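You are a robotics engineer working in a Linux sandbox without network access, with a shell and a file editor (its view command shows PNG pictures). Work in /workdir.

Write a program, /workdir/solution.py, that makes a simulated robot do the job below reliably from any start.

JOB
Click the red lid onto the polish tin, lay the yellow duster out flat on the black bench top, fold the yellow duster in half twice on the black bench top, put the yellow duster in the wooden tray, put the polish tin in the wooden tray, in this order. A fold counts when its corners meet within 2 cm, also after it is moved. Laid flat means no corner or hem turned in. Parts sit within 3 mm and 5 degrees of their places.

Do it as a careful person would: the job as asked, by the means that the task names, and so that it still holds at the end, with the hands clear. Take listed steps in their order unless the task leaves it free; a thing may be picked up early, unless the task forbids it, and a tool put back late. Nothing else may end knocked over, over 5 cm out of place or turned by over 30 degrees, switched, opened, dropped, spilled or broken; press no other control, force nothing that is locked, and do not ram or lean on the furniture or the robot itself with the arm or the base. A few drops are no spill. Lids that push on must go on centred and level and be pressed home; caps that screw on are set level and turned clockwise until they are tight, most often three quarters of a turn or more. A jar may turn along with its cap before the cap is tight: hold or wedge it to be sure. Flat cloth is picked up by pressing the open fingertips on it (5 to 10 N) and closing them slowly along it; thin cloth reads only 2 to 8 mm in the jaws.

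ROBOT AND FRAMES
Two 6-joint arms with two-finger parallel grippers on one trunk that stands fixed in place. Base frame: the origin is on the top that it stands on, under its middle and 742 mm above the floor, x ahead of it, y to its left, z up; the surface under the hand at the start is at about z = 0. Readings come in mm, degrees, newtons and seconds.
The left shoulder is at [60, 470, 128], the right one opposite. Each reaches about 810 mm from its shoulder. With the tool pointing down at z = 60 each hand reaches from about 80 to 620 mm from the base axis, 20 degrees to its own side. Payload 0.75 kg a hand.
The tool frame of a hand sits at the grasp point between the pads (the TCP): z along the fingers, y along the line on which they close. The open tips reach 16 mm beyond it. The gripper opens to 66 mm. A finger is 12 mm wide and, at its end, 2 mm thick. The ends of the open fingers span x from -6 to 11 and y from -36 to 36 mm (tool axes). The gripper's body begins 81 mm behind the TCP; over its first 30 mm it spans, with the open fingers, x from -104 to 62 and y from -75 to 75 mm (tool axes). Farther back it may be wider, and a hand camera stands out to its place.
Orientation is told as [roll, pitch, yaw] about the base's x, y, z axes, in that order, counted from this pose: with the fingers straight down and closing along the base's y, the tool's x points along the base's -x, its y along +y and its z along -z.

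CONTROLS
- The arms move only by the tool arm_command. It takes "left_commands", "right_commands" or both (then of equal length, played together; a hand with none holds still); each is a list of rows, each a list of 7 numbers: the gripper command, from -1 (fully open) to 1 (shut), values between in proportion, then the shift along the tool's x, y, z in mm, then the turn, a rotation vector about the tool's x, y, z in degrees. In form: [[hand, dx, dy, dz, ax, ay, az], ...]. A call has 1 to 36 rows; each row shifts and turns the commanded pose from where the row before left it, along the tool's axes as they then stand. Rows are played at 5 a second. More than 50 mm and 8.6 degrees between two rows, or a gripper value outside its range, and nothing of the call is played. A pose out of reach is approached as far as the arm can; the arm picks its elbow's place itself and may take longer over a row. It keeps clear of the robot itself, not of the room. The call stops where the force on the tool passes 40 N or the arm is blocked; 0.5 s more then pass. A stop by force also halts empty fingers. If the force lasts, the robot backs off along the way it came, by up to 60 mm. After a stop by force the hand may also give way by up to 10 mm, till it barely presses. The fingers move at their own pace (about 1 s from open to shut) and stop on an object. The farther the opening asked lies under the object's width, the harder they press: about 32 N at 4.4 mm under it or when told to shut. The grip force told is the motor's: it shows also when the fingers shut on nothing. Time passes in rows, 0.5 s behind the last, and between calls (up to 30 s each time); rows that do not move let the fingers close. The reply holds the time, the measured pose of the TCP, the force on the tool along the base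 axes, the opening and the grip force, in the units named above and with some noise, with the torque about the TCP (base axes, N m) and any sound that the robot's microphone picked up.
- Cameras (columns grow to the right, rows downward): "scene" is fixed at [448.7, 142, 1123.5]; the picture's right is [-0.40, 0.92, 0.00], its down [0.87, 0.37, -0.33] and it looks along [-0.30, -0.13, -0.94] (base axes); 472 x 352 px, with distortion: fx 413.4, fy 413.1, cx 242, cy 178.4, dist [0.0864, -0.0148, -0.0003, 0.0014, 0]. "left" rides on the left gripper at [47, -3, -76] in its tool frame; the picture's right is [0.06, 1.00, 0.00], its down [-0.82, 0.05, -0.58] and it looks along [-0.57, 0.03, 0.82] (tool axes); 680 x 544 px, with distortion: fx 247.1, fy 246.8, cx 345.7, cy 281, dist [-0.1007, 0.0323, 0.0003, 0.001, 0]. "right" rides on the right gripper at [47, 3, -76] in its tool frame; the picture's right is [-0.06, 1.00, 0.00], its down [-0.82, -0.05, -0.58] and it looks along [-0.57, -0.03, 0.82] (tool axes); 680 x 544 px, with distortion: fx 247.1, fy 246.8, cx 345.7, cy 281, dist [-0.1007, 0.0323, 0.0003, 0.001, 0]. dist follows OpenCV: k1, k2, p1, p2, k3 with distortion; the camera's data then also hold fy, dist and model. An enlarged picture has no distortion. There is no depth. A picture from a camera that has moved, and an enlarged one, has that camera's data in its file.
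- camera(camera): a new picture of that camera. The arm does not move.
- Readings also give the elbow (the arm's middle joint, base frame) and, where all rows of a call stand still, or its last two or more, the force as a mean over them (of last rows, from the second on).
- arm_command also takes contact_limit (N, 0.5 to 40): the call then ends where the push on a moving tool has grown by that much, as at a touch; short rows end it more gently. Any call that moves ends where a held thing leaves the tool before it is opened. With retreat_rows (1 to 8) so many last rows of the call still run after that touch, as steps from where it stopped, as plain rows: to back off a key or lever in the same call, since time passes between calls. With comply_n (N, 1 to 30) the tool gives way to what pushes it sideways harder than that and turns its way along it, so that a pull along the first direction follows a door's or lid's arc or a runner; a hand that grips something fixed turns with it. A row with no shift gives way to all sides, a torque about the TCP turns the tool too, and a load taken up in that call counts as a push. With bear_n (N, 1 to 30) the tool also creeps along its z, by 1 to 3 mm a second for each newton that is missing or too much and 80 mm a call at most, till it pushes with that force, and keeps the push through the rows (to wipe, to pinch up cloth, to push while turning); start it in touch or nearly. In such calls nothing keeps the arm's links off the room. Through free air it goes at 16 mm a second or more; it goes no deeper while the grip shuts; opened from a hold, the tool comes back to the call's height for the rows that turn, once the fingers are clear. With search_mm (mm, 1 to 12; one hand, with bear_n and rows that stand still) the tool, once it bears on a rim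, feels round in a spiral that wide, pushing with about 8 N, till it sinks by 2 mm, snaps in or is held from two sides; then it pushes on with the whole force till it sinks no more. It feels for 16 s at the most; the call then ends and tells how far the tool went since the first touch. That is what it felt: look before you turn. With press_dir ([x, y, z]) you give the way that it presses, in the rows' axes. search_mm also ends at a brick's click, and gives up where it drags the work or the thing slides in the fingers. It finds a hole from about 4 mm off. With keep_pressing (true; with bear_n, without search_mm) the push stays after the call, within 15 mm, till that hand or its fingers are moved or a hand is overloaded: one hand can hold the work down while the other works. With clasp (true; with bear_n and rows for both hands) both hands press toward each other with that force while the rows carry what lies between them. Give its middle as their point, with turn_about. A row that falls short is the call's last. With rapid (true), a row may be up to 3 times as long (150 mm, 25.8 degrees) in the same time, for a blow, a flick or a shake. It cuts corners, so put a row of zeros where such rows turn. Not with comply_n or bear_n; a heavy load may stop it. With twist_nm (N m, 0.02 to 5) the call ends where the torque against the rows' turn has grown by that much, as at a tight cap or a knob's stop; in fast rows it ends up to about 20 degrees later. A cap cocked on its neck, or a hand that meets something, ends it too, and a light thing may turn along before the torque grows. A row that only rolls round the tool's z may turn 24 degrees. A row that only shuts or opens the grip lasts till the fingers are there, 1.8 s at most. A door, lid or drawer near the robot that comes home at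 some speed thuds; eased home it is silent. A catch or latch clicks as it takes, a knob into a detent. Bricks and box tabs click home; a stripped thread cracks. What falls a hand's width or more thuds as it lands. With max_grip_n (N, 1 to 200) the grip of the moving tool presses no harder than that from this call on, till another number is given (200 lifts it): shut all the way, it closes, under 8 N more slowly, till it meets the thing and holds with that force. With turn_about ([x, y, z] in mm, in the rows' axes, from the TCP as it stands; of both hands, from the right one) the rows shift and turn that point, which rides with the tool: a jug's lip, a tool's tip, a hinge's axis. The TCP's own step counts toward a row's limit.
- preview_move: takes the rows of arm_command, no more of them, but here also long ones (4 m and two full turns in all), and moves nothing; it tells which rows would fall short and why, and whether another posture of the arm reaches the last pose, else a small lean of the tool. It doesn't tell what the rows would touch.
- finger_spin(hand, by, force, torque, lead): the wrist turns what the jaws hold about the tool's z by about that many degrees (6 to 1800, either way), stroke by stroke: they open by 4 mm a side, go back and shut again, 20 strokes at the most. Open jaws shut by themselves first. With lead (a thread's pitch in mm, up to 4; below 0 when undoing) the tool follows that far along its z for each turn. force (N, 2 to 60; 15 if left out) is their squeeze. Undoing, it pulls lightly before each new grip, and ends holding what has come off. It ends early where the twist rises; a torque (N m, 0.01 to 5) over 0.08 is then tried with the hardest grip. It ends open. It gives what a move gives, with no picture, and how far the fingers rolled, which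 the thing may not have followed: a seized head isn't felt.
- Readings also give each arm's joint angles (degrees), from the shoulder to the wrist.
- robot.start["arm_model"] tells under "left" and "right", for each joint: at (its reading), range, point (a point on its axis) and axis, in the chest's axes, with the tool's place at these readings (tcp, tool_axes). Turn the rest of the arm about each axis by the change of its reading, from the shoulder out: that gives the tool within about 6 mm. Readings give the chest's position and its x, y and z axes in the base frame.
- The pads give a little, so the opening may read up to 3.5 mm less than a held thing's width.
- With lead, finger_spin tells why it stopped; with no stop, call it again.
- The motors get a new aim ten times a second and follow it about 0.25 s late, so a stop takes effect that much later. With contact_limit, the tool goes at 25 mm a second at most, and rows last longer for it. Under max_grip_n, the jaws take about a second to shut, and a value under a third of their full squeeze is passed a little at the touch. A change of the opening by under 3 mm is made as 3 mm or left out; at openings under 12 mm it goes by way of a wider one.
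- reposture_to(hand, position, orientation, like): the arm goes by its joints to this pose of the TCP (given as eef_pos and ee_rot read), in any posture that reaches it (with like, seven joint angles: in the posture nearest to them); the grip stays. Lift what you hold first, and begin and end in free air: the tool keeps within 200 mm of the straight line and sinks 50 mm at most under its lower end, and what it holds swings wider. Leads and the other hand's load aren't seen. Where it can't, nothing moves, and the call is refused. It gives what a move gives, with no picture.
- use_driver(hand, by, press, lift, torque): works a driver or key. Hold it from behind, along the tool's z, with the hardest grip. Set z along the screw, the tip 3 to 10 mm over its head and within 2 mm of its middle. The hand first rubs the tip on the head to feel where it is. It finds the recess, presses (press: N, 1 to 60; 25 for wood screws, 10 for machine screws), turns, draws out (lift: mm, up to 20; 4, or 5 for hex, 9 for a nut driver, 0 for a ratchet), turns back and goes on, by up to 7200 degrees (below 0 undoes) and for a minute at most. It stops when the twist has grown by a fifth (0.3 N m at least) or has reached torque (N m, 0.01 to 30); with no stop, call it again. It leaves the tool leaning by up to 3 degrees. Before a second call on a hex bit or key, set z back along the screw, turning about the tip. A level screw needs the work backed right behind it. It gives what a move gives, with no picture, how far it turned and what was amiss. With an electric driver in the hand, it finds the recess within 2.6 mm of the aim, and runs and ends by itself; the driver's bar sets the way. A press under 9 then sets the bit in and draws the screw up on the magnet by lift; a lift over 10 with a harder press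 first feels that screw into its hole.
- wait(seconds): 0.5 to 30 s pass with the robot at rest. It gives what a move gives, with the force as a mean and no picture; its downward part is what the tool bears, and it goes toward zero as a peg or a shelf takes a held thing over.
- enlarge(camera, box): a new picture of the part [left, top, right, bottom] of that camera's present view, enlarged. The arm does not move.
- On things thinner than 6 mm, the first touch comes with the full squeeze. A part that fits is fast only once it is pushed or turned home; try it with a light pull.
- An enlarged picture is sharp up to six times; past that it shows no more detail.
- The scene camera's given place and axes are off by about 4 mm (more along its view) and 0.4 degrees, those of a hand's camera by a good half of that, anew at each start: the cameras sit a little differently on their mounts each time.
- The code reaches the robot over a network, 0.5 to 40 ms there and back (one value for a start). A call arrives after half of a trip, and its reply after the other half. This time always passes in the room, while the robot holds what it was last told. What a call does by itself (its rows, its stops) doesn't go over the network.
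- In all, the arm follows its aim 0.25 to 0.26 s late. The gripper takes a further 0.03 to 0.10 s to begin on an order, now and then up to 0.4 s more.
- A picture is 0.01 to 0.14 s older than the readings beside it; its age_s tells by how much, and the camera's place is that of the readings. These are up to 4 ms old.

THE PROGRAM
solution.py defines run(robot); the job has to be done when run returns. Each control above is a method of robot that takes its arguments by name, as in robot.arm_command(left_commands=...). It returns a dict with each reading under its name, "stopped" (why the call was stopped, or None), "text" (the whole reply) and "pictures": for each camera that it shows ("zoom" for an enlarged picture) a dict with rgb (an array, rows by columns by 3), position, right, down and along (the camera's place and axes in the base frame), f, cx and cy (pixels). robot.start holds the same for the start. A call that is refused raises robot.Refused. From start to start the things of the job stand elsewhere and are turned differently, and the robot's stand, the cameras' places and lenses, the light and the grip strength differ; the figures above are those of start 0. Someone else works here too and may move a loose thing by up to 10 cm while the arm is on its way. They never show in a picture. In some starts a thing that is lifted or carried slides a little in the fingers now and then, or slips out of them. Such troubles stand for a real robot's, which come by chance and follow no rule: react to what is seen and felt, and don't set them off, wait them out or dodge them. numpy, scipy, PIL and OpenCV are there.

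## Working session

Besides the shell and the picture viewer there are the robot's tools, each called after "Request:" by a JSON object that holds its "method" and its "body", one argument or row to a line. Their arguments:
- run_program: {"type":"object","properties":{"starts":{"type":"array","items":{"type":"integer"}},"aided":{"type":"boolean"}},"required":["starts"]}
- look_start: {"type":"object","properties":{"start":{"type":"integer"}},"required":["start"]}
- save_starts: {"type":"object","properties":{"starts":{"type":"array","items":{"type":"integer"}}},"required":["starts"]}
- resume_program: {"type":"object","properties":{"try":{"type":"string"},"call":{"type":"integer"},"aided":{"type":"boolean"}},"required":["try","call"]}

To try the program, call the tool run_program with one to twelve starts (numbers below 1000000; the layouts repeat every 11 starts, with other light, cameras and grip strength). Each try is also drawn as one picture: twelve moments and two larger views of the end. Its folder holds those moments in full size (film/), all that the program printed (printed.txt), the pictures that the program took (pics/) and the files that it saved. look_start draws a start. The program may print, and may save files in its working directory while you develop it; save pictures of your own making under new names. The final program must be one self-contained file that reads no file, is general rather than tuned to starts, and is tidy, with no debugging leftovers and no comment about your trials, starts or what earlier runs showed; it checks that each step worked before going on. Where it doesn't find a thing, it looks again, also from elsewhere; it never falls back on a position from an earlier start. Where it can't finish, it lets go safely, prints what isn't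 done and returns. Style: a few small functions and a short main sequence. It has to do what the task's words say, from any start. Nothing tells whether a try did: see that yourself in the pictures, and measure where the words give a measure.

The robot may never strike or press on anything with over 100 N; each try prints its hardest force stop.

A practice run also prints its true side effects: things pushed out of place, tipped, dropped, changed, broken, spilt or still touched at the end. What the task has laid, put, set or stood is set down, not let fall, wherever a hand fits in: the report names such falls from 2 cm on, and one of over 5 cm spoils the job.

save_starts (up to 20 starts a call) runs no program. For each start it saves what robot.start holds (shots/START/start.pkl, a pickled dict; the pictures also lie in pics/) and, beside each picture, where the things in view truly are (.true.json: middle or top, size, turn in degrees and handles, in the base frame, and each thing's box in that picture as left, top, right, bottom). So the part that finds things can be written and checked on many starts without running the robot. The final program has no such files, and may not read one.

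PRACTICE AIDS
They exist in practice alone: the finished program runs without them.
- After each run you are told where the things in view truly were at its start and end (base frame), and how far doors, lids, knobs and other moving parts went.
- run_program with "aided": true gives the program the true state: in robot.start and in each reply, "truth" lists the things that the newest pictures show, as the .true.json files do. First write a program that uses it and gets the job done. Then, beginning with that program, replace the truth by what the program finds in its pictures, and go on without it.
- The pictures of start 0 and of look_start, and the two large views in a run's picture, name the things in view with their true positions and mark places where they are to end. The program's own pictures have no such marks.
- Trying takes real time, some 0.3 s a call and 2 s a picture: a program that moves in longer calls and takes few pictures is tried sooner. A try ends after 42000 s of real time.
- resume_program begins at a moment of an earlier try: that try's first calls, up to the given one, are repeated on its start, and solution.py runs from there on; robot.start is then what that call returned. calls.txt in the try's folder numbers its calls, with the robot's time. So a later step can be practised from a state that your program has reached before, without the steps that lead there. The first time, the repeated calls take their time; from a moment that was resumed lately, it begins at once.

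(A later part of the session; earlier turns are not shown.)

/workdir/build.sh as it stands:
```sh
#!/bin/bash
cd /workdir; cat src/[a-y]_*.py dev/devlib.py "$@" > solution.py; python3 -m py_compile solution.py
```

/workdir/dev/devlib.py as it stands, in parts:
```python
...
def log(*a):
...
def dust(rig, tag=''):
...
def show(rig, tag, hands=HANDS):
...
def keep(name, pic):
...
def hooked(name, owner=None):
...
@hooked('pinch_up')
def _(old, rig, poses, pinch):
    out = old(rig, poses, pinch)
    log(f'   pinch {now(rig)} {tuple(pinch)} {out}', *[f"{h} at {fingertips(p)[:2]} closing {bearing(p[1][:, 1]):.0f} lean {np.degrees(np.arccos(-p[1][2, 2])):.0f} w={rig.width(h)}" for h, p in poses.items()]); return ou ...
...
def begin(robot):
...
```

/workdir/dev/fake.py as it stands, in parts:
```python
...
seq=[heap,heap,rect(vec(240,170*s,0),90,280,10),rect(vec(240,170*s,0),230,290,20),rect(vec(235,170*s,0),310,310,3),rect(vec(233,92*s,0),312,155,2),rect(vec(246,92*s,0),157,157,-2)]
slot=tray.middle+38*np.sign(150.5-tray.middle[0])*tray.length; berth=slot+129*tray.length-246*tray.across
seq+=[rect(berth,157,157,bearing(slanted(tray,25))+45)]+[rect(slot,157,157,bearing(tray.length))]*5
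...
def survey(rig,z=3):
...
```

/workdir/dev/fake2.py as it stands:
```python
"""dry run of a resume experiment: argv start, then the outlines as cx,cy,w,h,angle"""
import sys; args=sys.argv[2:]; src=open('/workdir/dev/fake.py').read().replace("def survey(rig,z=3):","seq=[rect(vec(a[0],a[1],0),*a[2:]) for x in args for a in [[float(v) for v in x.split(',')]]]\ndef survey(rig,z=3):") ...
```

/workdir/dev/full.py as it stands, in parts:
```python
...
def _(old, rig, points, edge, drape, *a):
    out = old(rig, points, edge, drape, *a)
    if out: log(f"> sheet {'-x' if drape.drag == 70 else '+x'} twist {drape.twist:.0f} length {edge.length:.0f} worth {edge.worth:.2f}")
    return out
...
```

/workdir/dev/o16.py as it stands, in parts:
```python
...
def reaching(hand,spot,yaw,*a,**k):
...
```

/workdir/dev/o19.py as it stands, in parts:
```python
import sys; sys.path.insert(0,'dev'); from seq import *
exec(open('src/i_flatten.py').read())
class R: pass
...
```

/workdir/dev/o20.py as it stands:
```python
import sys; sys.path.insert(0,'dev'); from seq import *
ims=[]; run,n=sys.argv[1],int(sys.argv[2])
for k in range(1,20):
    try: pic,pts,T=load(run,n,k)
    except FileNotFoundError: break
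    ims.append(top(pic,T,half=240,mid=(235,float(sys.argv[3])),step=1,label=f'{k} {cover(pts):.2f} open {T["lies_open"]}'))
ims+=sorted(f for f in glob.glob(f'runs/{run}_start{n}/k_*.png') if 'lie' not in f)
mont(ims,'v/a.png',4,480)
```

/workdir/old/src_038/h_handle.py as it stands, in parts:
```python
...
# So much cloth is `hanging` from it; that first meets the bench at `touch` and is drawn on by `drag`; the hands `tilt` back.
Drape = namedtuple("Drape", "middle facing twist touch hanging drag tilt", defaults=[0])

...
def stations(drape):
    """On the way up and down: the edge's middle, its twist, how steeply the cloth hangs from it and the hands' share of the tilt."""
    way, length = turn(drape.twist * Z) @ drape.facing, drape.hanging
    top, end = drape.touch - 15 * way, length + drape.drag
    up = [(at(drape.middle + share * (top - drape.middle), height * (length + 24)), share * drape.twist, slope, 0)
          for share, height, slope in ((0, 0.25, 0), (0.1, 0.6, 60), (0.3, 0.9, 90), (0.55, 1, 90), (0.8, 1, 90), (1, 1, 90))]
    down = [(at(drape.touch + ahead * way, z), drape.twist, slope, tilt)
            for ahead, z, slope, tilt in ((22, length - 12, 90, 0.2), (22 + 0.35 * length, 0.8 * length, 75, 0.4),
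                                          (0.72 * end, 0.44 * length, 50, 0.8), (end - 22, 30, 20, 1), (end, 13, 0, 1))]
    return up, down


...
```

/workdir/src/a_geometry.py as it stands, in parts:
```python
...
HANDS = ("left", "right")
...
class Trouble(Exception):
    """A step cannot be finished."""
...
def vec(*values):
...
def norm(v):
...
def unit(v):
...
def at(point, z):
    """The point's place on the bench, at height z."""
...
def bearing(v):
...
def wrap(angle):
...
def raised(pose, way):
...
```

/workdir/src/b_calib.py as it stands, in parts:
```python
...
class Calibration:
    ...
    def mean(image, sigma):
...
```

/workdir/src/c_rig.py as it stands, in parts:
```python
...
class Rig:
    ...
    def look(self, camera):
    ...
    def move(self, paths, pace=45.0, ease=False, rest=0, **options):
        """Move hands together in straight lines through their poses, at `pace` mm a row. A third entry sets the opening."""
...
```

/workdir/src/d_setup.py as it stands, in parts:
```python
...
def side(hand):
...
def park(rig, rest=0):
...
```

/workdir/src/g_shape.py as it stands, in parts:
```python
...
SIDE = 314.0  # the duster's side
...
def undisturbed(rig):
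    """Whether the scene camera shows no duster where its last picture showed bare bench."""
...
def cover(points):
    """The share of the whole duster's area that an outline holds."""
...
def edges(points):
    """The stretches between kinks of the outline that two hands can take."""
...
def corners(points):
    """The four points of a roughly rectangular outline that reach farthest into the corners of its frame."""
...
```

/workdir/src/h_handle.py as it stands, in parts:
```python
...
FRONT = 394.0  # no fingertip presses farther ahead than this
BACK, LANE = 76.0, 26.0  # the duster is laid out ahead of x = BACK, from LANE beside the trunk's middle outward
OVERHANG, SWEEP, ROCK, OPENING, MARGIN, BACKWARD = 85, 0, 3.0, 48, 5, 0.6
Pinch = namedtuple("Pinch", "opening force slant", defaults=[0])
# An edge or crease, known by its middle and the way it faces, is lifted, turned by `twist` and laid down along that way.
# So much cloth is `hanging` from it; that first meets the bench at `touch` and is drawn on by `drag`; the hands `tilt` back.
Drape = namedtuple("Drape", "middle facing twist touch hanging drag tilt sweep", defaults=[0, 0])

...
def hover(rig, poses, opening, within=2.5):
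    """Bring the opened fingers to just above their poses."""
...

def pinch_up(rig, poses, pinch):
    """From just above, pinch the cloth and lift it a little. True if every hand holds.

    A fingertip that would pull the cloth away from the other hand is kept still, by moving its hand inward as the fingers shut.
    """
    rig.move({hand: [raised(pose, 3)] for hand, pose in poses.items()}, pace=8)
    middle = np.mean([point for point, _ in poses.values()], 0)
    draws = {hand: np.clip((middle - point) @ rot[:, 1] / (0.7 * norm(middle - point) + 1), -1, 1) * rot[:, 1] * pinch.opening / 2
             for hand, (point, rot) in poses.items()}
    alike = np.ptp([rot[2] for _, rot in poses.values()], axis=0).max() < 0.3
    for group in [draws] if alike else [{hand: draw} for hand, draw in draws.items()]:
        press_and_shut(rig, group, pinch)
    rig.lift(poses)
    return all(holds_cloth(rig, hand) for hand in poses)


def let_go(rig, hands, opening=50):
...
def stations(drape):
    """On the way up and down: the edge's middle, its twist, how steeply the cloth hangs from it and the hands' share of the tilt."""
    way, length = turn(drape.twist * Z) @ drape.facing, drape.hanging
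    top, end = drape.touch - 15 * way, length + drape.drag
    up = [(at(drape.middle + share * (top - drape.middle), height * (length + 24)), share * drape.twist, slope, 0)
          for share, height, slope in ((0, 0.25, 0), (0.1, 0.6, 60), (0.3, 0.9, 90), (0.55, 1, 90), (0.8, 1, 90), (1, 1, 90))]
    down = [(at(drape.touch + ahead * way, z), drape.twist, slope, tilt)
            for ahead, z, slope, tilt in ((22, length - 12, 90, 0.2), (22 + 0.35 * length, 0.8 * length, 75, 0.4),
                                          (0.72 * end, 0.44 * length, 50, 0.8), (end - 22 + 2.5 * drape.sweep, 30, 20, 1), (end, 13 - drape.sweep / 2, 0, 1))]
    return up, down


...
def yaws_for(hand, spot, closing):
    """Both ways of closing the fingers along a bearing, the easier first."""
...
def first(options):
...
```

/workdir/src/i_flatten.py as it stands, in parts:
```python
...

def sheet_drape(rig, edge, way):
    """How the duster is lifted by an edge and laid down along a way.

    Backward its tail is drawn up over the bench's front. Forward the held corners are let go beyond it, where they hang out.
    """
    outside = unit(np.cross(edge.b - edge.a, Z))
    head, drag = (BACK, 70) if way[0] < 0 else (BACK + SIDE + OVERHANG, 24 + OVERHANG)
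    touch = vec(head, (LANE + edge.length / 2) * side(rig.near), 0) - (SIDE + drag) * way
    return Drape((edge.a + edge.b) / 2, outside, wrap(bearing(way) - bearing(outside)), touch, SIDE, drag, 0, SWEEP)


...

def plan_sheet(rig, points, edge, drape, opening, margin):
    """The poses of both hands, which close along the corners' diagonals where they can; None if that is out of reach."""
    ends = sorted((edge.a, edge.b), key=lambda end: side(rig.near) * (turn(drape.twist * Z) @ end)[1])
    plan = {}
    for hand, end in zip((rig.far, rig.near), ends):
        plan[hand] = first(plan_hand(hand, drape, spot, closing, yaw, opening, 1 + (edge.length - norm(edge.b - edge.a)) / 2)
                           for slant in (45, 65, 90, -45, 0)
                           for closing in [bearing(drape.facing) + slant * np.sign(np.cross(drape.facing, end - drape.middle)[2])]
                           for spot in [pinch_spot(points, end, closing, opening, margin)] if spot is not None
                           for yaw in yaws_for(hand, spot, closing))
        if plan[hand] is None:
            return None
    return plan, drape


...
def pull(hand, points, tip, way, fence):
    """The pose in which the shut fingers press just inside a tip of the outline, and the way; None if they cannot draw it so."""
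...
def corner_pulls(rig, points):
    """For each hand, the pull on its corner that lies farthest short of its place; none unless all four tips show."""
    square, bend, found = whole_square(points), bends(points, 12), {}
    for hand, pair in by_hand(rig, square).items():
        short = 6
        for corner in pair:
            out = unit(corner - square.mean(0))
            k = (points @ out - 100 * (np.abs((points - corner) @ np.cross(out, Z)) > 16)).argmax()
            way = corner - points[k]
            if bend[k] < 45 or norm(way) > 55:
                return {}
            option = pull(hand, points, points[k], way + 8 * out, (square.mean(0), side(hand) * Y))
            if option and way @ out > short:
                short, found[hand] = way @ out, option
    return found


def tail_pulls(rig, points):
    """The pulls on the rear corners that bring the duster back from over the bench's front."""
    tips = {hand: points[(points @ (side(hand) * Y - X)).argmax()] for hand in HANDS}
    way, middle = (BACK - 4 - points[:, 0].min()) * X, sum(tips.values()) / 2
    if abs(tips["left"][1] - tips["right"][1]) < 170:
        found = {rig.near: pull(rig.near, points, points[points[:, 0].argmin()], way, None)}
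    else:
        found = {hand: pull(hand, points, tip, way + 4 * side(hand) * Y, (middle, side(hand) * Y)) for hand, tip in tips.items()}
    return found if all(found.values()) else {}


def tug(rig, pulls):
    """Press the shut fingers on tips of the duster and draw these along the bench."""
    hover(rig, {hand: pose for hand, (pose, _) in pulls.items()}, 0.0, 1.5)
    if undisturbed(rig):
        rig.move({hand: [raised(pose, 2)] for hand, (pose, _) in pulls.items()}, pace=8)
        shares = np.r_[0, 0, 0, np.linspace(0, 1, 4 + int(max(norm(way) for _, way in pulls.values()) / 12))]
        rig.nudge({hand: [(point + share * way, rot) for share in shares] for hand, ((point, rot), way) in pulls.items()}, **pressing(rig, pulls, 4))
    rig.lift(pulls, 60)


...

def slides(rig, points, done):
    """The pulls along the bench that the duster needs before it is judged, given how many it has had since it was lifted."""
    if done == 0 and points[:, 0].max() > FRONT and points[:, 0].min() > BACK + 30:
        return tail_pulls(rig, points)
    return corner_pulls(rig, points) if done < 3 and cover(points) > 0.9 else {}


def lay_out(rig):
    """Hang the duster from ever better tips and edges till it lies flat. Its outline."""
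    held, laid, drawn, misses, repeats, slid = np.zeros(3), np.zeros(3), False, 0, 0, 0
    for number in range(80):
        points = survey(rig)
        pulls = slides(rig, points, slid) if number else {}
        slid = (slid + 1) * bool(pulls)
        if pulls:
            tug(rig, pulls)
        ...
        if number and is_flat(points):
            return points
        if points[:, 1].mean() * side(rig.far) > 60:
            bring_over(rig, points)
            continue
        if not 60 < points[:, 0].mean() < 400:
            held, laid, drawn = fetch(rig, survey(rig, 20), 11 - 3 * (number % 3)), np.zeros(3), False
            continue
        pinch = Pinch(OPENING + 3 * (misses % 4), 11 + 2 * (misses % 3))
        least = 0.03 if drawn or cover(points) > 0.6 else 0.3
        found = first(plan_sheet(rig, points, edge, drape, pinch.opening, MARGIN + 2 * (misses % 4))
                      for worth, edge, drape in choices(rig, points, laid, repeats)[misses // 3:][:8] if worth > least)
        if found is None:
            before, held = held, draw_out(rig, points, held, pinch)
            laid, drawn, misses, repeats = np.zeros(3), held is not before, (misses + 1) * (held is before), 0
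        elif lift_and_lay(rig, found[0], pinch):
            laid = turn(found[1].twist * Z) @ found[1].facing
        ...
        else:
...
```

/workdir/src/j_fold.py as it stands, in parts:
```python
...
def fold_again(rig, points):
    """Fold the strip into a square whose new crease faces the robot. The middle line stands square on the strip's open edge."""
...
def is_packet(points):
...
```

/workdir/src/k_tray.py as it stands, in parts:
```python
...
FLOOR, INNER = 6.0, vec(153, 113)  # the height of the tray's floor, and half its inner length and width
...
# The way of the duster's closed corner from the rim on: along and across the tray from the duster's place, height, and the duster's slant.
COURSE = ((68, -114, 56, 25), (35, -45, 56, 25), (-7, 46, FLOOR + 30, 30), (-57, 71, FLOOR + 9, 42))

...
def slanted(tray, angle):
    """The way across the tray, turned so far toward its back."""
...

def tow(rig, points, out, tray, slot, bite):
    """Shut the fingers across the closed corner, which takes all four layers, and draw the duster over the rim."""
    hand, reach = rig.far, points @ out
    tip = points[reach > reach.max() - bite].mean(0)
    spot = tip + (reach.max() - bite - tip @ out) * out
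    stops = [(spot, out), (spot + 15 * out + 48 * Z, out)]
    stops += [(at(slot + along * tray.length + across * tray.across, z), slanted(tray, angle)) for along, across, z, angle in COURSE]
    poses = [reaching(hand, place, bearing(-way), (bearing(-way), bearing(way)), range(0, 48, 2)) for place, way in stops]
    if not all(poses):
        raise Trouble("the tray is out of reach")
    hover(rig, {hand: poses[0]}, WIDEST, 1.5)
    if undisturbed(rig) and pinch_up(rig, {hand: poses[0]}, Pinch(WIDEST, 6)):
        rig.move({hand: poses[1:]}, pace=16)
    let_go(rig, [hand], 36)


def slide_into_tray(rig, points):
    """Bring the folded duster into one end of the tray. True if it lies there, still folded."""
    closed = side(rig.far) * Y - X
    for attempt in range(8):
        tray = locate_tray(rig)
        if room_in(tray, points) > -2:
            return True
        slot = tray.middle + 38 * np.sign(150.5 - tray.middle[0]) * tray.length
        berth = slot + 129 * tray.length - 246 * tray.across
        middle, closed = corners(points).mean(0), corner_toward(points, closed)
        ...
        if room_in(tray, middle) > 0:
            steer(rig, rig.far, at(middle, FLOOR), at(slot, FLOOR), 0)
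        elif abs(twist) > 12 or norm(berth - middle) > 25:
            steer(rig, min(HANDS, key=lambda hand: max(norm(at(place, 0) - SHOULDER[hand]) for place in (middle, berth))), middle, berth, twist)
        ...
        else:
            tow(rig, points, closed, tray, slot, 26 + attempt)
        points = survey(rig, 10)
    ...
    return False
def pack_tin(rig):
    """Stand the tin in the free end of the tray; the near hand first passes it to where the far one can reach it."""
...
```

```bash
cd /workdir; mkdir -p old/src_041; cp src/*.py old/src_041/; python3 - <<'E'
import sys; sys.path.insert(0,'dev'); from ed import *
h='src/h_handle.py'
sub(h,"OVERHANG, SWEEP, ROCK, OPENING, MARGIN, BACKWARD = 85, 0, 3.0, 48, 5, 0.6\n","OVERHANG, ROCK = 80.0, 3.0  # how far held corners are let down beyond the bench's front; how far a pressing hand is rolled\n")
sub(h,'"middle facing twist touch hanging drag tilt sweep", defaults=[0, 0])','"middle facing twist touch hanging drag tilt", defaults=[0])')
sub(h,"(end - 22 + 2.5 * drape.sweep, 30, 20, 1), (end, 13 - drape.sweep / 2, 0, 1))]","(end - 22, 30, 20, 1), (end, 13, 0, 1))]")
sub(h,'''def pinch_up(rig, poses, pinch):
    """From just above, pinch the cloth and lift it a little. True if every hand holds.

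    A fingertip that would pull the cloth away from the other hand is kept still, by moving its hand inward as the fingers shut.
    """
    rig.move({hand: [raised(pose, 3)] for hand, pose in poses.items()}, pace=8)
    middle = np.mean([point for point, _ in poses.values()], 0)
''','''def pinch_up(rig, poses, pinch, middle=None):
    """From just above, pinch the cloth and lift it a little. True if every hand holds.

    So as not to drag the cloth, a fingertip that is nearer to its middle is kept still: the hand moves inward as the fingers shut.
    """
    rig.move({hand: [raised(pose, 3)] for hand, pose in poses.items()}, pace=8)
    middle = np.mean([point for point, _ in poses.values()], 0) if middle is None else middle
''')
i='src/i_flatten.py'
cut(i,"def sheet_drape(","def plan_sheet(",'''def sheet_drape(rig, edge, way, overhang):
    """How the duster is lifted by an edge and laid down along a way.

    Backward its tail is drawn up over the bench's front. Forward the held corners may be let go beyond it, where they hang out.
    """
    outside = unit(np.cross(edge.b - edge.a, Z))
    head, drag = (BACK, 70) if way[0] < 0 else (BACK + SIDE + overhang, 24 + overhang)
    touch = vec(head, (LANE + edge.length / 2) * side(rig.near), 0) - (SIDE + drag) * way
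    return Drape((edge.a + edge.b) / 2, outside, wrap(bearing(way) - bearing(outside)), touch, SIDE, drag)


def choices(rig, points, laid, repeats):
    """Each edge with each way of laying it down and their worth, the best first.

    A short edge that was held last is seldom a hem, and a turned-in hem stays in as long as it runs along the way.
    Only a duster that is nearly open keeps enough weight on the bench to hang over its front.
    """
    found, nearly = [], cover(points) > 0.78
    for edge in edges(points):
        for way, weight in ((-X, 0.6 if nearly else 1.0), (X, 1.0)):
            drape = sheet_drape(rig, edge, way, OVERHANG * nearly)
            weight *= np.interp(edge.length, (270, 300), (0.35, 0.8)) if drape.facing @ laid > 0.85 else 1
            weight *= 0.75 ** repeats if abs(drape.twist) < 45 else 1
            found += [(edge.worth * weight, edge, drape)] * int(abs(drape.twist) < 125)
    return sorted(found, key=lambda choice: -choice[0])


''')
cut(i,"def tail_pulls(","def tug(",'''def tail_pulls(rig, points):
    """The pulls on the rear corners that bring the duster back from over the bench's front, and square to it."""
    tips = {hand: points[(points @ (side(hand) * Y - X)).argmax()] for hand in HANDS}
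    span, middle, fence = tips["left"] - tips["right"], sum(tips.values()) / 2, None
    if span[1] < 170 or abs(span[0]) > 0.45 * span[1]:
        tips = {rig.near: points[points[:, 0].argmin()]}
    spread = 3 + (norm(span) - span[1]) / 2 if len(tips) == 2 else 0
    found = {hand: pull(hand, points, tip, vec(BACK - 10 - tip[0], spread * side(hand), 0), (middle, side(hand) * Y) if spread else None)
             for hand, tip in tips.items()}
    return found if all(found.values()) and max(tip[0] for tip in tips.values()) > BACK + 6 else {}


''')
sub(i,", sum(tips.values()) / 2, None",", sum(tips.values()) / 2")
sub(i,"span, middle, fence =","span, middle =")
cut(i,"def slides(","def lay_out(",'''def slides(rig, points, done):
    """The pulls along the bench that the duster needs before it is judged, given how many it has had since it was lifted."""
    pulls = tail_pulls(rig, points) if done < 2 and points[:, 0].max() > FRONT + 7 else {}
    return pulls or (corner_pulls(rig, points) if done < 4 and cover(points) > 0.9 else {})


''')
sub(i,"        short = 6\n","        short = 7\n")
sub(i,"Pinch(OPENING + 3 *","Pinch(48 + 3 *")
sub(i,"MARGIN + 2 * (misses % 4)","5 + 2 * (misses % 4)")
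k='src/k_tray.py'
sub(k,"(-57, 71, FLOOR + 9, 42))","(-50, 60, FLOOR + 11, 42))")
cut(k,"def tow(","def slide_into_tray(",'''def tow(rig, points, out, tray, slot, bite):
    """Hold all four layers down with one fingertip, gather the closed corner against it and draw the duster over the rim."""
    hand, reach, pinch = rig.far, points @ out, Pinch(bite + 16, 9)
    tip = points[reach > reach.max() - 25].mean(0)
    held = tip + (reach.max() - bite - tip @ out) * out
    stops = [(held + pinch.opening / 2 * out + 3 * Z, out), (held + 25 * out + 48 * Z, out)]
    stops += [(at(slot + along * tray.length + across * tray.across, z), slanted(tray, angle)) for along, across, z, angle in COURSE]
    stops += [(stops[-1][0] + 14 * stops[-1][1] + z * Z, stops[-1][1]) for z in (3, 70)]
    poses = first(poses for yaw in yaws_for(hand, held, bearing(out))
                  for poses in [[reaching(hand, place, yaw + bearing(way) - bearing(out), (yaw, yaw + 180), range(0, 48, 2), None,
                                          6 * np.cross(Z, way) * (place is stops[0][0])) for place, way in stops]] if all(poses))
    if poses is None:
        raise Trouble("the tray is out of reach")
    hover(rig, {hand: raised(poses[0], 6)}, pinch.opening, 1.5)
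    if undisturbed(rig) and pinch_up(rig, {hand: poses[0]}, pinch, corners(points).mean(0)) and rig.move({hand: poses[1:-2]}, pace=16):
        rig.move({hand: [(*pose, 38) for pose in poses[-2:]]}, pace=8)
    else:
        let_go(rig, [hand])


''')
sub(k,"26 + attempt)","36 + attempt)")
sub('dev/full.py',"'-x' if drape.drag == 70 else '+x'","'-x' if drape.drag == 70 else '+x' if drape.drag < 50 else '*x'")
E
cat > dev/e22.py <<'E'
@hooked('move', Rig)
def _(old, rig, paths, pace=45.0, **k):
    out = old(rig, paths, pace, **k)
    if pace == 16 and len(paths) == 1: keep(f'{N[0]:02d}towed', rig.look(rig.far)); show(rig, 'towed', paths); rig.look('scene'); dust(rig, 'towed')
    return out
@hooked('press_and_shut')
def _(old, rig, draws, pinch):
    old(rig, draws, pinch); show(rig, 'shut', draws)
    if len(draws) == 1: keep(f'{N[0]:02d}shut', rig.look(rig.far))
    rig.look('scene'); dust(rig, 'shut')
def run(robot):
    rig = begin(robot)
    try:
        points = survey(rig); log(fold_again(rig, points)); points = survey(rig, 6); log(is_packet(points))
        log(slide_into_tray(rig, points)); pack_tin(rig)
    except Trouble as t: log('trouble', t)
    park(rig)
E
./build.sh dev/full.py dev/e22.py; python3 dev/fake2.py 6 233,-92,312,155,2 246,-92,157,157,-2 245,-18,157,157,162 108,222,157,157,2 108,222,157,157,2 108,222,157,157,2 108,222,157,157,2; cat /tmp/dry_start6/log.txt | cut -c1-200;  ./build.sh dev/full.py; for n in 0 3 4 5 7 10; do echo == $n; timeout 300 python3 dev/fake.py $n 2>&1 | grep -v TRUNK | tail -8; grep -A1 "> tow" /tmp/dry_start$n/log.txt | tail -1; done
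```

```text
tray [ 70. 222.   0.] 2 berth [245.5 -18.    0. ]
   tray [ 70. 222.   0.] 2 None
survey t=3 7
> fold_again t=3 .
   shut t=16 left tip=[234.1 -33.4   9. ] z=[0.02, -0.5, -0.87] F=[-0.2, 0.3, 0.2] w=3 q=[-66.7  26.3  99.3 -22.7  28.   38.9] 
   shut t=16 right tip=[ 238.1 -146.4    9. ] z=[-0.02, 0.5, -0.87] F=[-0.2, -1.1, 0.2] w=3 q=[ 49.9   4.8 134.1  49.1  26.4 -84.1] 
   duster shut
   pinch t=17 (46, 21, 28) True left at [234.1 -33.4] closing 2 lean 30 w=3 right at [ 238.1 -146.4] closing -178 lean 30 w=3
   duster hang w=[3, 3]
< fold_again True
True
survey t=30 6
True
> slide_into_tray t=30 .
   tray [ 70. 222.   0.] 2 None
> steer t=30 right [246.1 -91.9   0. ] [245.5 -18.    0. ] -15.86508504043664
survey t=43 5
   tray [ 70. 222.   0.] 2 None
> tow t=43 . [-0.5  0.9  0. ] Tray(middle=array([ 70., 222.,   0.]), length=array([1., 0., 0.]), across=array([-0.,  1., -0.])) [108.  223.3   0. ] 37
== 0
                                                                                                                                           ~~~^^^^^^^^^^^^^^
  File "/workdir/solution.py", line 1426, in tow
    if undisturbed(rig) and pinch_up(rig, {hand: poses[0]}, pinch, corners(points).mean(0)) and rig.move({hand: poses[1:-2]}, pace=16):
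                            ~~~~~~~~^^^^^^^^^^^^^^^^^^^^^^^^^^^^^^^^^^^^^^^^^^^^^^^^^^^^^^^
  File "/workdir/solution.py", line 1535, in <lambda>
    else: old = globals()[name]; globals()[name] = lambda *a, **k: f(old, *a, **k)
                                                                   ~^^^^^^^^^^^^^^
TypeError: _() takes 4 positional arguments but 5 were given
> tow t=202 . [-0.5  0.9  0. ] Tray(middle=array([218., 226.,   0.]), length=array([1. , 0.1, 0. ]), across=array([-0.1,  1. , -0. ])) [180.2 222.    0. ] 37
== 3
                                                                                                                                           ~~~^^^^^^^^^^^^^^
  File "/workdir/solution.py", line 1426, in tow
    if undisturbed(rig) and pinch_up(rig, {hand: poses[0]}, pinch, corners(points).mean(0)) and rig.move({hand: poses[1:-2]}, pace=16):
                            ~~~~~~~~^^^^^^^^^^^^^^^^^^^^^^^^^^^^^^^^^^^^^^^^^^^^^^^^^^^^^^^
  File "/workdir/solution.py", line 1535, in <lambda>
    else: old = globals()[name]; globals()[name] = lambda *a, **k: f(old, *a, **k)
                                                                   ~^^^^^^^^^^^^^^
TypeError: _() takes 4 positional arguments but 5 were given
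> tow t=203 . [-0.5  0.9  0. ] Tray(middle=array([ 74., 214.,   0.]), length=array([1. , 0.1, 0. ]), across=array([-0.1,  1. , -0. ])) [111.9 216.7   0. ] 37
== 4
                                                                                                                                           ~~~^^^^^^^^^^^^^^
  File "/workdir/solution.py", line 1426, in tow
    if undisturbed(rig) and pinch_up(rig, {hand: poses[0]}, pinch, corners(points).mean(0)) and rig.move({hand: poses[1:-2]}, pace=16):
                            ~~~~~~~~^^^^^^^^^^^^^^^^^^^^^^^^^^^^^^^^^^^^^^^^^^^^^^^^^^^^^^^
  File "/workdir/solution.py", line 1535, in <lambda>
    else: old = globals()[name]; globals()[name] = lambda *a, **k: f(old, *a, **k)
                                                                   ~^^^^^^^^^^^^^^
TypeError: _() takes 4 positional arguments but 5 were given
> tow t=203 . [-0.3  0.9  0. ] Tray(middle=array([210., 182.,   0.]), length=array([ 1. , -0.1, -0. ]), across=array([ 0.1,  1. , -0. ])) [172.2 186.    0. ] 37
== 5
                                                                                                                                           ~~~^^^^^^^^^^^^^^
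  File "/workdir/solution.py", line 1426, in tow
    if undisturbed(rig) and pinch_up(rig, {hand: poses[0]}, pinch, corners(points).mean(0)) and rig.move({hand: poses[1:-2]}, pace=16):
                            ~~~~~~~~^^^^^^^^^^^^^^^^^^^^^^^^^^^^^^^^^^^^^^^^^^^^^^^^^^^^^^^
  File "/workdir/solution.py", line 1535, in <lambda>
    else: old = globals()[name]; globals()[name] = lambda *a, **k: f(old, *a, **k)
                                                                   ~^^^^^^^^^^^^^^
TypeError: _() takes 4 positional arguments but 5 were given
> tow t=188 . [-0.7  0.8  0. ] Tray(middle=array([190., 238.,   0.]), length=array([1. , 0.3, 0. ]), across=array([-0.3,  1. , -0. ])) [153.5 227.5   0. ] 37
== 7
                                                                                                                                           ~~~^^^^^^^^^^^^^^
  File "/workdir/solution.py", line 1426, in tow
    if undisturbed(rig) and pinch_up(rig, {hand: poses[0]}, pinch, corners(points).mean(0)) and rig.move({hand: poses[1:-2]}, pace=16):
                            ~~~~~~~~^^^^^^^^^^^^^^^^^^^^^^^^^^^^^^^^^^^^^^^^^^^^^^^^^^^^^^^
  File "/workdir/solution.py", line 1535, in <lambda>
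    else: old = globals()[name]; globals()[name] = lambda *a, **k: f(old, *a, **k)
                                                                   ~^^^^^^^^^^^^^^
TypeError: _() takes 4 positional arguments but 5 were given
> tow t=199 . [-0.5 -0.9  0. ] Tray(middle=array([ 242., -250.,    0.]), length=array([ 1. , -0.1, -0. ]), across=array([-0.1, -1. ,  0. ])) [ 204.2 -246.     0. ] 37
== 10
                                                                                                                                           ~~~^^^^^^^^^^^^^^
  File "/workdir/solution.py", line 1426, in tow
    if undisturbed(rig) and pinch_up(rig, {hand: poses[0]}, pinch, corners(points).mean(0)) and rig.move({hand: poses[1:-2]}, pace=16):
                            ~~~~~~~~^^^^^^^^^^^^^^^^^^^^^^^^^^^^^^^^^^^^^^^^^^^^^^^^^^^^^^^
  File "/workdir/solution.py", line 1535, in <lambda>
    else: old = globals()[name]; globals()[name] = lambda *a, **k: f(old, *a, **k)
                                                                   ~^^^^^^^^^^^^^^
TypeError: _() takes 4 positional arguments but 5 were given
> tow t=204 . [-0.5  0.8  0. ] Tray(middle=array([190., 262.,   0.]), length=array([1. , 0.1, 0. ]), across=array([-0.1,  1. , -0. ])) [152.4 256.7   0. ] 37Traceback (most recent call last):
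  File "/workdir/dev/fake2.py", line 2, in <module>
    import sys; args=sys.argv[2:]; src=open('/workdir/dev/fake.py').read().replace("def survey(rig,z=3):","seq=[rect(vec(a[0],a[1],0),*a[2:]) for x in args for a in [[float(v) for v in x.split(',')]]]\ndef survey(rig,z=3):"); exec(src)
                                                                                                                                                                                                                                  ~~~~^^^^^
  File "<string>", line 49, in <module>
  File "/workdir/solution.py", line 1607, in run
    log(slide_into_tray(rig, points)); pack_tin(rig)
        ~~~~~~~~~~~~~~~^^^^^^^^^^^^^
  File "/workdir/solution.py", line 1535, in <lambda>
    else: old = globals()[name]; globals()[name] = lambda *a, **k: f(old, *a, **k)
                                                                   ~^^^^^^^^^^^^^^
  File "/workdir/solution.py", line 1540, in _
    log(f'> {name} {now(rig)}', *[x if not isinstance(x, np.ndarray) or x.size < 4 else '.' for x in a if not isinstance(x, dict)]); out = old(rig, *a, **k)
                                                                                                                                           ~~~^^^^^^^^^^^^^^
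  File "/workdir/solution.py", line 1449, in slide_into_tray
    tow(rig, points, closed, tray, slot, 36 + attempt)
    ~~~^^^^^^^^^^^^^^^^^^^^^^^^^^^^^^^^^^^^^^^^^^^^^^^
  File "/workdir/solution.py", line 1535, in <lambda>
    else: old = globals()[name]; globals()[name] = lambda *a, **k: f(old, *a, **k)
                                                                   ~^^^^^^^^^^^^^^
  File "/workdir/solution.py", line 1540, in _
    log(f'> {name} {now(rig)}', *[x if not isinstance(x, np.ndarray) or x.size < 4 else '.' for x in a if not isinstance(x, dict)]); out = old(rig, *a, **k)
                                                                                                                                           ~~~^^^^^^^^^^^^^^
  File "/workdir/solution.py", line 1426, in tow
    if undisturbed(rig) and pinch_up(rig, {hand: poses[0]}, pinch, corners(points).mean(0)) and rig.move({hand: poses[1:-2]}, pace=16):
                            ~~~~~~~~^^^^^^^^^^^^^^^^^^^^^^^^^^^^^^^^^^^^^^^^^^^^^^^^^^^^^^^
  File "/workdir/solution.py", line 1535, in <lambda>
    else: old = globals()[name]; globals()[name] = lambda *a, **k: f(old, *a, **k)
                                                                   ~^^^^^^^^^^^^^^
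TypeError: _() takes 4 positional arguments but 5 were given
```

```bash
cd /workdir; python3 - <<'E'
import sys; sys.path.insert(0,'dev'); from ed import *
sub('dev/devlib.py',"""def _(old, rig, poses, pinch):
    out = old(rig, poses, pinch)""","""def _(old, rig, poses, pinch, *a):
    out = old(rig, poses, pinch, *a)""")
E
./build.sh dev/full.py; for n in 0 3 4 5 7 10; do echo == $n; timeout 300 python3 dev/fake.py $n 2>&1 | grep -v TRUNK | tail -4; grep -A1 "> tow" /tmp/dry_start$n/log.txt | tail -1; done; ./build.sh dev/full.py dev/e22.py; python3 dev/fake2.py 6 233,-92,312,155,2 246,-92,157,157,-2 245,-18,157,157,162 108,222,157,157,2 108,222,157,157,2 108,222,157,157,2 108,222,157,157,2 2>&1 | tail -5; cat /tmp/dry_start6/log.txt | cut -c1-200 | tail -22
```

```text
== 0
tray [218. 226.   0.] 6 berth [334.2  -9.1   0. ]
time 257 calls 149 left 1
   pinch t=214 (53, 9, 0) True left at [284.  75.] closing -59 lean 6 w=3
== 3
tray [ 74. 214.   0.] 4 berth [257.8 -19.8   0. ]
time 260 calls 149 left 1
   pinch t=215 (53, 9, 0) True left at [210.5  66.1] closing -61 lean 6 w=3
== 4
tray [210. 182.   0.] -6 berth [274.8 -72.2   0. ]
time 259 calls 149 left 1
   pinch t=216 (53, 9, 0) True left at [243.2  20.6] closing 109 lean 6 w=3
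== 5
tray [190. 238.   0.] 16 berth [345.3  26.6   0. ]
time 242 calls 138 left 1
   pinch t=200 (53, 9, 0) True left at [281.2 100.7] closing -49 lean 6 w=3
== 7
tray [ 242. -250.    0.] -6 berth [358.2 -14.9   0. ]
time 254 calls 140 left 1
   pinch t=211 (53, 9, 0) True right at [307.5 -98.7] closing 59 lean 6 w=3
== 10
tray [190. 262.   0.] 8 berth [314.4  31.1   0. ]
time 259 calls 149 left 1
   pinch t=216 (53, 9, 0) True left at [261.2 113.4] closing -57 lean 6 w=3
tray [ 70. 222.   0.] 2 berth [245.5 -18.    0. ]
time 99 calls 57 left 0
   tray [ 70. 222.   0.] 2 None
> tow t=43 . [-0.5  0.9  0. ] Tray(middle=array([ 70., 222.,   0.]), length=array([1., 0., 0.]), across=array([-0.,  1., -0.])) [108.  223.3   0. ] 37
   shut t=54 left tip=[212.7  45.9  10. ] z=[0.05, -0.09, -0.99] F=[-0.2, 0.3, 0.2] w=55 q=[-70.6  22.9  98.4   1.   52.7  81.9] 
   duster shut
   pinch t=55 (53, 9, 0) True left at [200.8  69.4] closing -63 lean 6 w=55
   towed t=60 left tip=[ 55.9 281.5  17. ] z=[-0.0, -0.0, -1.0] F=[-0.2, 0.3, 0.2] w=55 q=[-91.2 -18.1 149.6  -0.   48.5  44.8] 
   duster towed
survey t=66 4
   tray [ 70. 222.   0.] 2 None
< slide_into_tray True
True
   tray [ 70. 222.   0.] 2 None
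   tin t=66 [ 251.  -212.    38.5] None
survey t=66 3
> move_tin t=66 right [ 251.  -212.    38.5] [260. -25.   0.] 12
   tray [ 70. 222.   0.] 2 None
   tin t=81 [260.  -25.   38.5] None
survey t=81 2
> move_tin t=81 left [260.  -25.   38.5] [-39.5 263.2   6. ] 44
   tray [ 70. 222.   0.] 2 None
   tin t=99 [-39.5 263.2  38.5] None
survey t=99 1
```

```bash
cd /workdir; sed -i 's/berth = slot + 129 \* tray.length - 246 \* tray.across/berth = slot + 130 * tray.length - 266 * tray.across/' src/k_tray.py; sed -i 's/129\*tray.length-246/130*tray.length-266/' dev/fake.py; sed -i 's/abs(twist) > 12 or norm(berth - middle) > 25:/abs(twist) > 12 or norm(berth - middle) > 25 or (middle - berth) @ tray.across > 12:/' src/k_tray.py; ./build.sh dev/full.py dev/e22.py; python3 dev/fake2.py 6 233,-92,312,155,2 246,-92,157,157,-2 245,-38,157,157,162 108,222,157,157,2 108,222,157,157,2 108,222,157,157,2 108,222,157,157,2 2>&1 | tail -5
```

```text
tray [ 70. 222.   0.] 2 berth [247.2 -38.    0. ]
time 99 calls 57 left 0
```

Request:
{"method": "resume_program", "body": {
  "try": "016_start6",
  "call": 266,
  "aided": true
}}

```text
start 6: the program ran to its end; ended at 424 s after 91 calls; force stops 0; side effects: none; picture: runs/042_start6/film.png
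truly, at the start (base frame, mm): polish tin middle [251.0, -212.0, 18.0], turned 168.0 degrees; polish tin lid middle [300.0, -333.0, 7.0], turned -88.0 degrees; yellow duster middle [-196.0, -110.0, 25.0], its own corners [[-164.0, -148.0, 1.0], [-145.0, -19.0, 2.0], [-147.0, -116.0, 59.0], [-212.0, -218.0, 7.0]], 18% lying open; black bench top top [90.0, -100.0, 0.0], turned 90.0 degrees; wooden tray top [73.0, 220.0, 6.0], turned 91.0 degrees
truly, at the end (base frame, mm): polish tin middle [-40.0, 265.0, 24.0], turned 176.0 degrees; polish tin lid middle [-40.0, 265.0, 39.0], turned -58.0 degrees; yellow duster middle [259.0, 41.0, 8.0], its own corners [[381.0, 12.0, 1.0], [272.0, -70.0, 5.0], [291.0, -33.0, 9.0], [379.0, 32.0, 11.0]], 31% lying open; black bench top top [90.0, -100.0, 0.0], turned 90.0 degrees; wooden tray top [73.0, 220.0, 6.0], turned 91.0 degrees; wooden tray middle [73.0, 220.0, 14.0], turned 91.0 degrees
```

```bash
cd /workdir; cat runs/042_start6/log.txt | cut -c1-260; python3 dev/o20.py 042 6 -20
```

```text
   duster LIE 1 t=325 cover=0.484 sides=[302.  145.6 315.8 150.5] frame=[322.2 157.3] [[66, -170, 4], [71, -176, 4], [385, -154, 18], [381, -157, 9]] open 0.49 top 24.0 pairs 10 all 320 xy 319
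> fold_again t=325 .
   shut t=342 left tip=[224.3 -35.4   7.8] z=[0.03, -0.55, -0.83] F=[0.3, -1.0, 10.7] w=3.0 q=[-67.3  25.  103.7 -30.5  21.5  44.1] 
   shut t=342 right tip=[ 234.1 -147.1    7.4] z=[-0.03, 0.52, -0.85] F=[-0.2, 4.4, 6.2] w=6.8 q=[ 47.6   4.5 135.5  57.3  27.3 -88.3] 
   duster shut [[90, -177, 5], [95, -179, 5], [366, -147, 16], [362, -149, 11]] open 0.42 top 23.0 pairs 7 all 278 xy 278
   pinch t=344 (46, 21, 28) True left at [226.6 -34.7] closing 3 lean 30 w=2.9 right at [ 232.7 -148.3] closing -177 lean 30 w=2.2
   duster hang w=[2.9, 2.2] [[517, -45, -47], [496, -169, 29], [552, -152, 30], [555, -32, -36]] open 0.13 top 181.0 pairs 59 all 163 xy 149
< fold_again True
True
   duster LIE 2 t=358 cover=0.295 sides=[181.7 148.6 138.5 161.5] frame=[213.6 196.2] [[388, -33, 1], [323, -157, 4], [333, -138, 2], [378, -13, 13]] open 0.31 top 41.0 pairs 25 all 154 xy 154
False
> slide_into_tray t=358 .
   tray [ 74. 218.   0.] 2 [73.0, 220.0, 14.0]
> steer t=358 right [263.1 -83.6   0. ] [251.2 -42.    0. ] -23.122900492114468
   duster LIE 3 t=372 cover=0.304 sides=[138.3 144.1 160.6 187.1] frame=[196.3 218.6] [[385, -51, 1], [278, -139, 6], [290, -129, 11], [384, -29, 13]] open 0.32 top 42.0 pairs 25 all 153 xy 153
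< slide_into_tray False
False
   tray [ 78. 218.   0.] 0 [73.0, 220.0, 14.0]
   tin t=372 [ 305.3 -550.5   38.5] [303.0, -550.0, 33.0]
   duster LIE 4 t=372 cover=0.304 sides=[141.1 144.2 160.8 184. ] frame=[196.4 218.6] [[385, -51, 1], [278, -139, 6], [290, -129, 11], [384, -29, 13]] open 0.32 top 42.0 pairs 25 all 153 xy 153
> move_tin t=372 right [ 305.3 -550.5   38.5] [260. -25.   0.] 12
   tray [ 74. 222.   0.] 2 [73.0, 220.0, 14.0]
   tin t=392 [265.7 -28.2  38.5] [263.0, -27.0, 35.0]
   duster LIE 5 t=392 cover=0.255 sides=[192.7  79.7 232.5 102.7] frame=[239.6 161.2] [[379, 10, 1], [269, -65, 3], [285, -9, 23], [377, 30, 11]] open 0.3 top 42.0 pairs 62 all 144 xy 144
> move_tin t=392 left [265.7 -28.2  38.5] [-35.5 263.2   6. ] 44
   tray [ 74. 222.   0.] 2 [73.0, 220.0, 14.0]
   tin t=422 [-39.9 265.9  38.5] [-40.0, 265.0, 39.0]
   duster LIE 6 t=422 cover=0.288 sides=[125.3 140.4 193.2 159.4] frame=[194.7 220.6] [[381, 12, 1], [272, -70, 5], [291, -33, 9], [379, 32, 11]] open 0.31 top 41.0 pairs 42 all 148 xy 148
```

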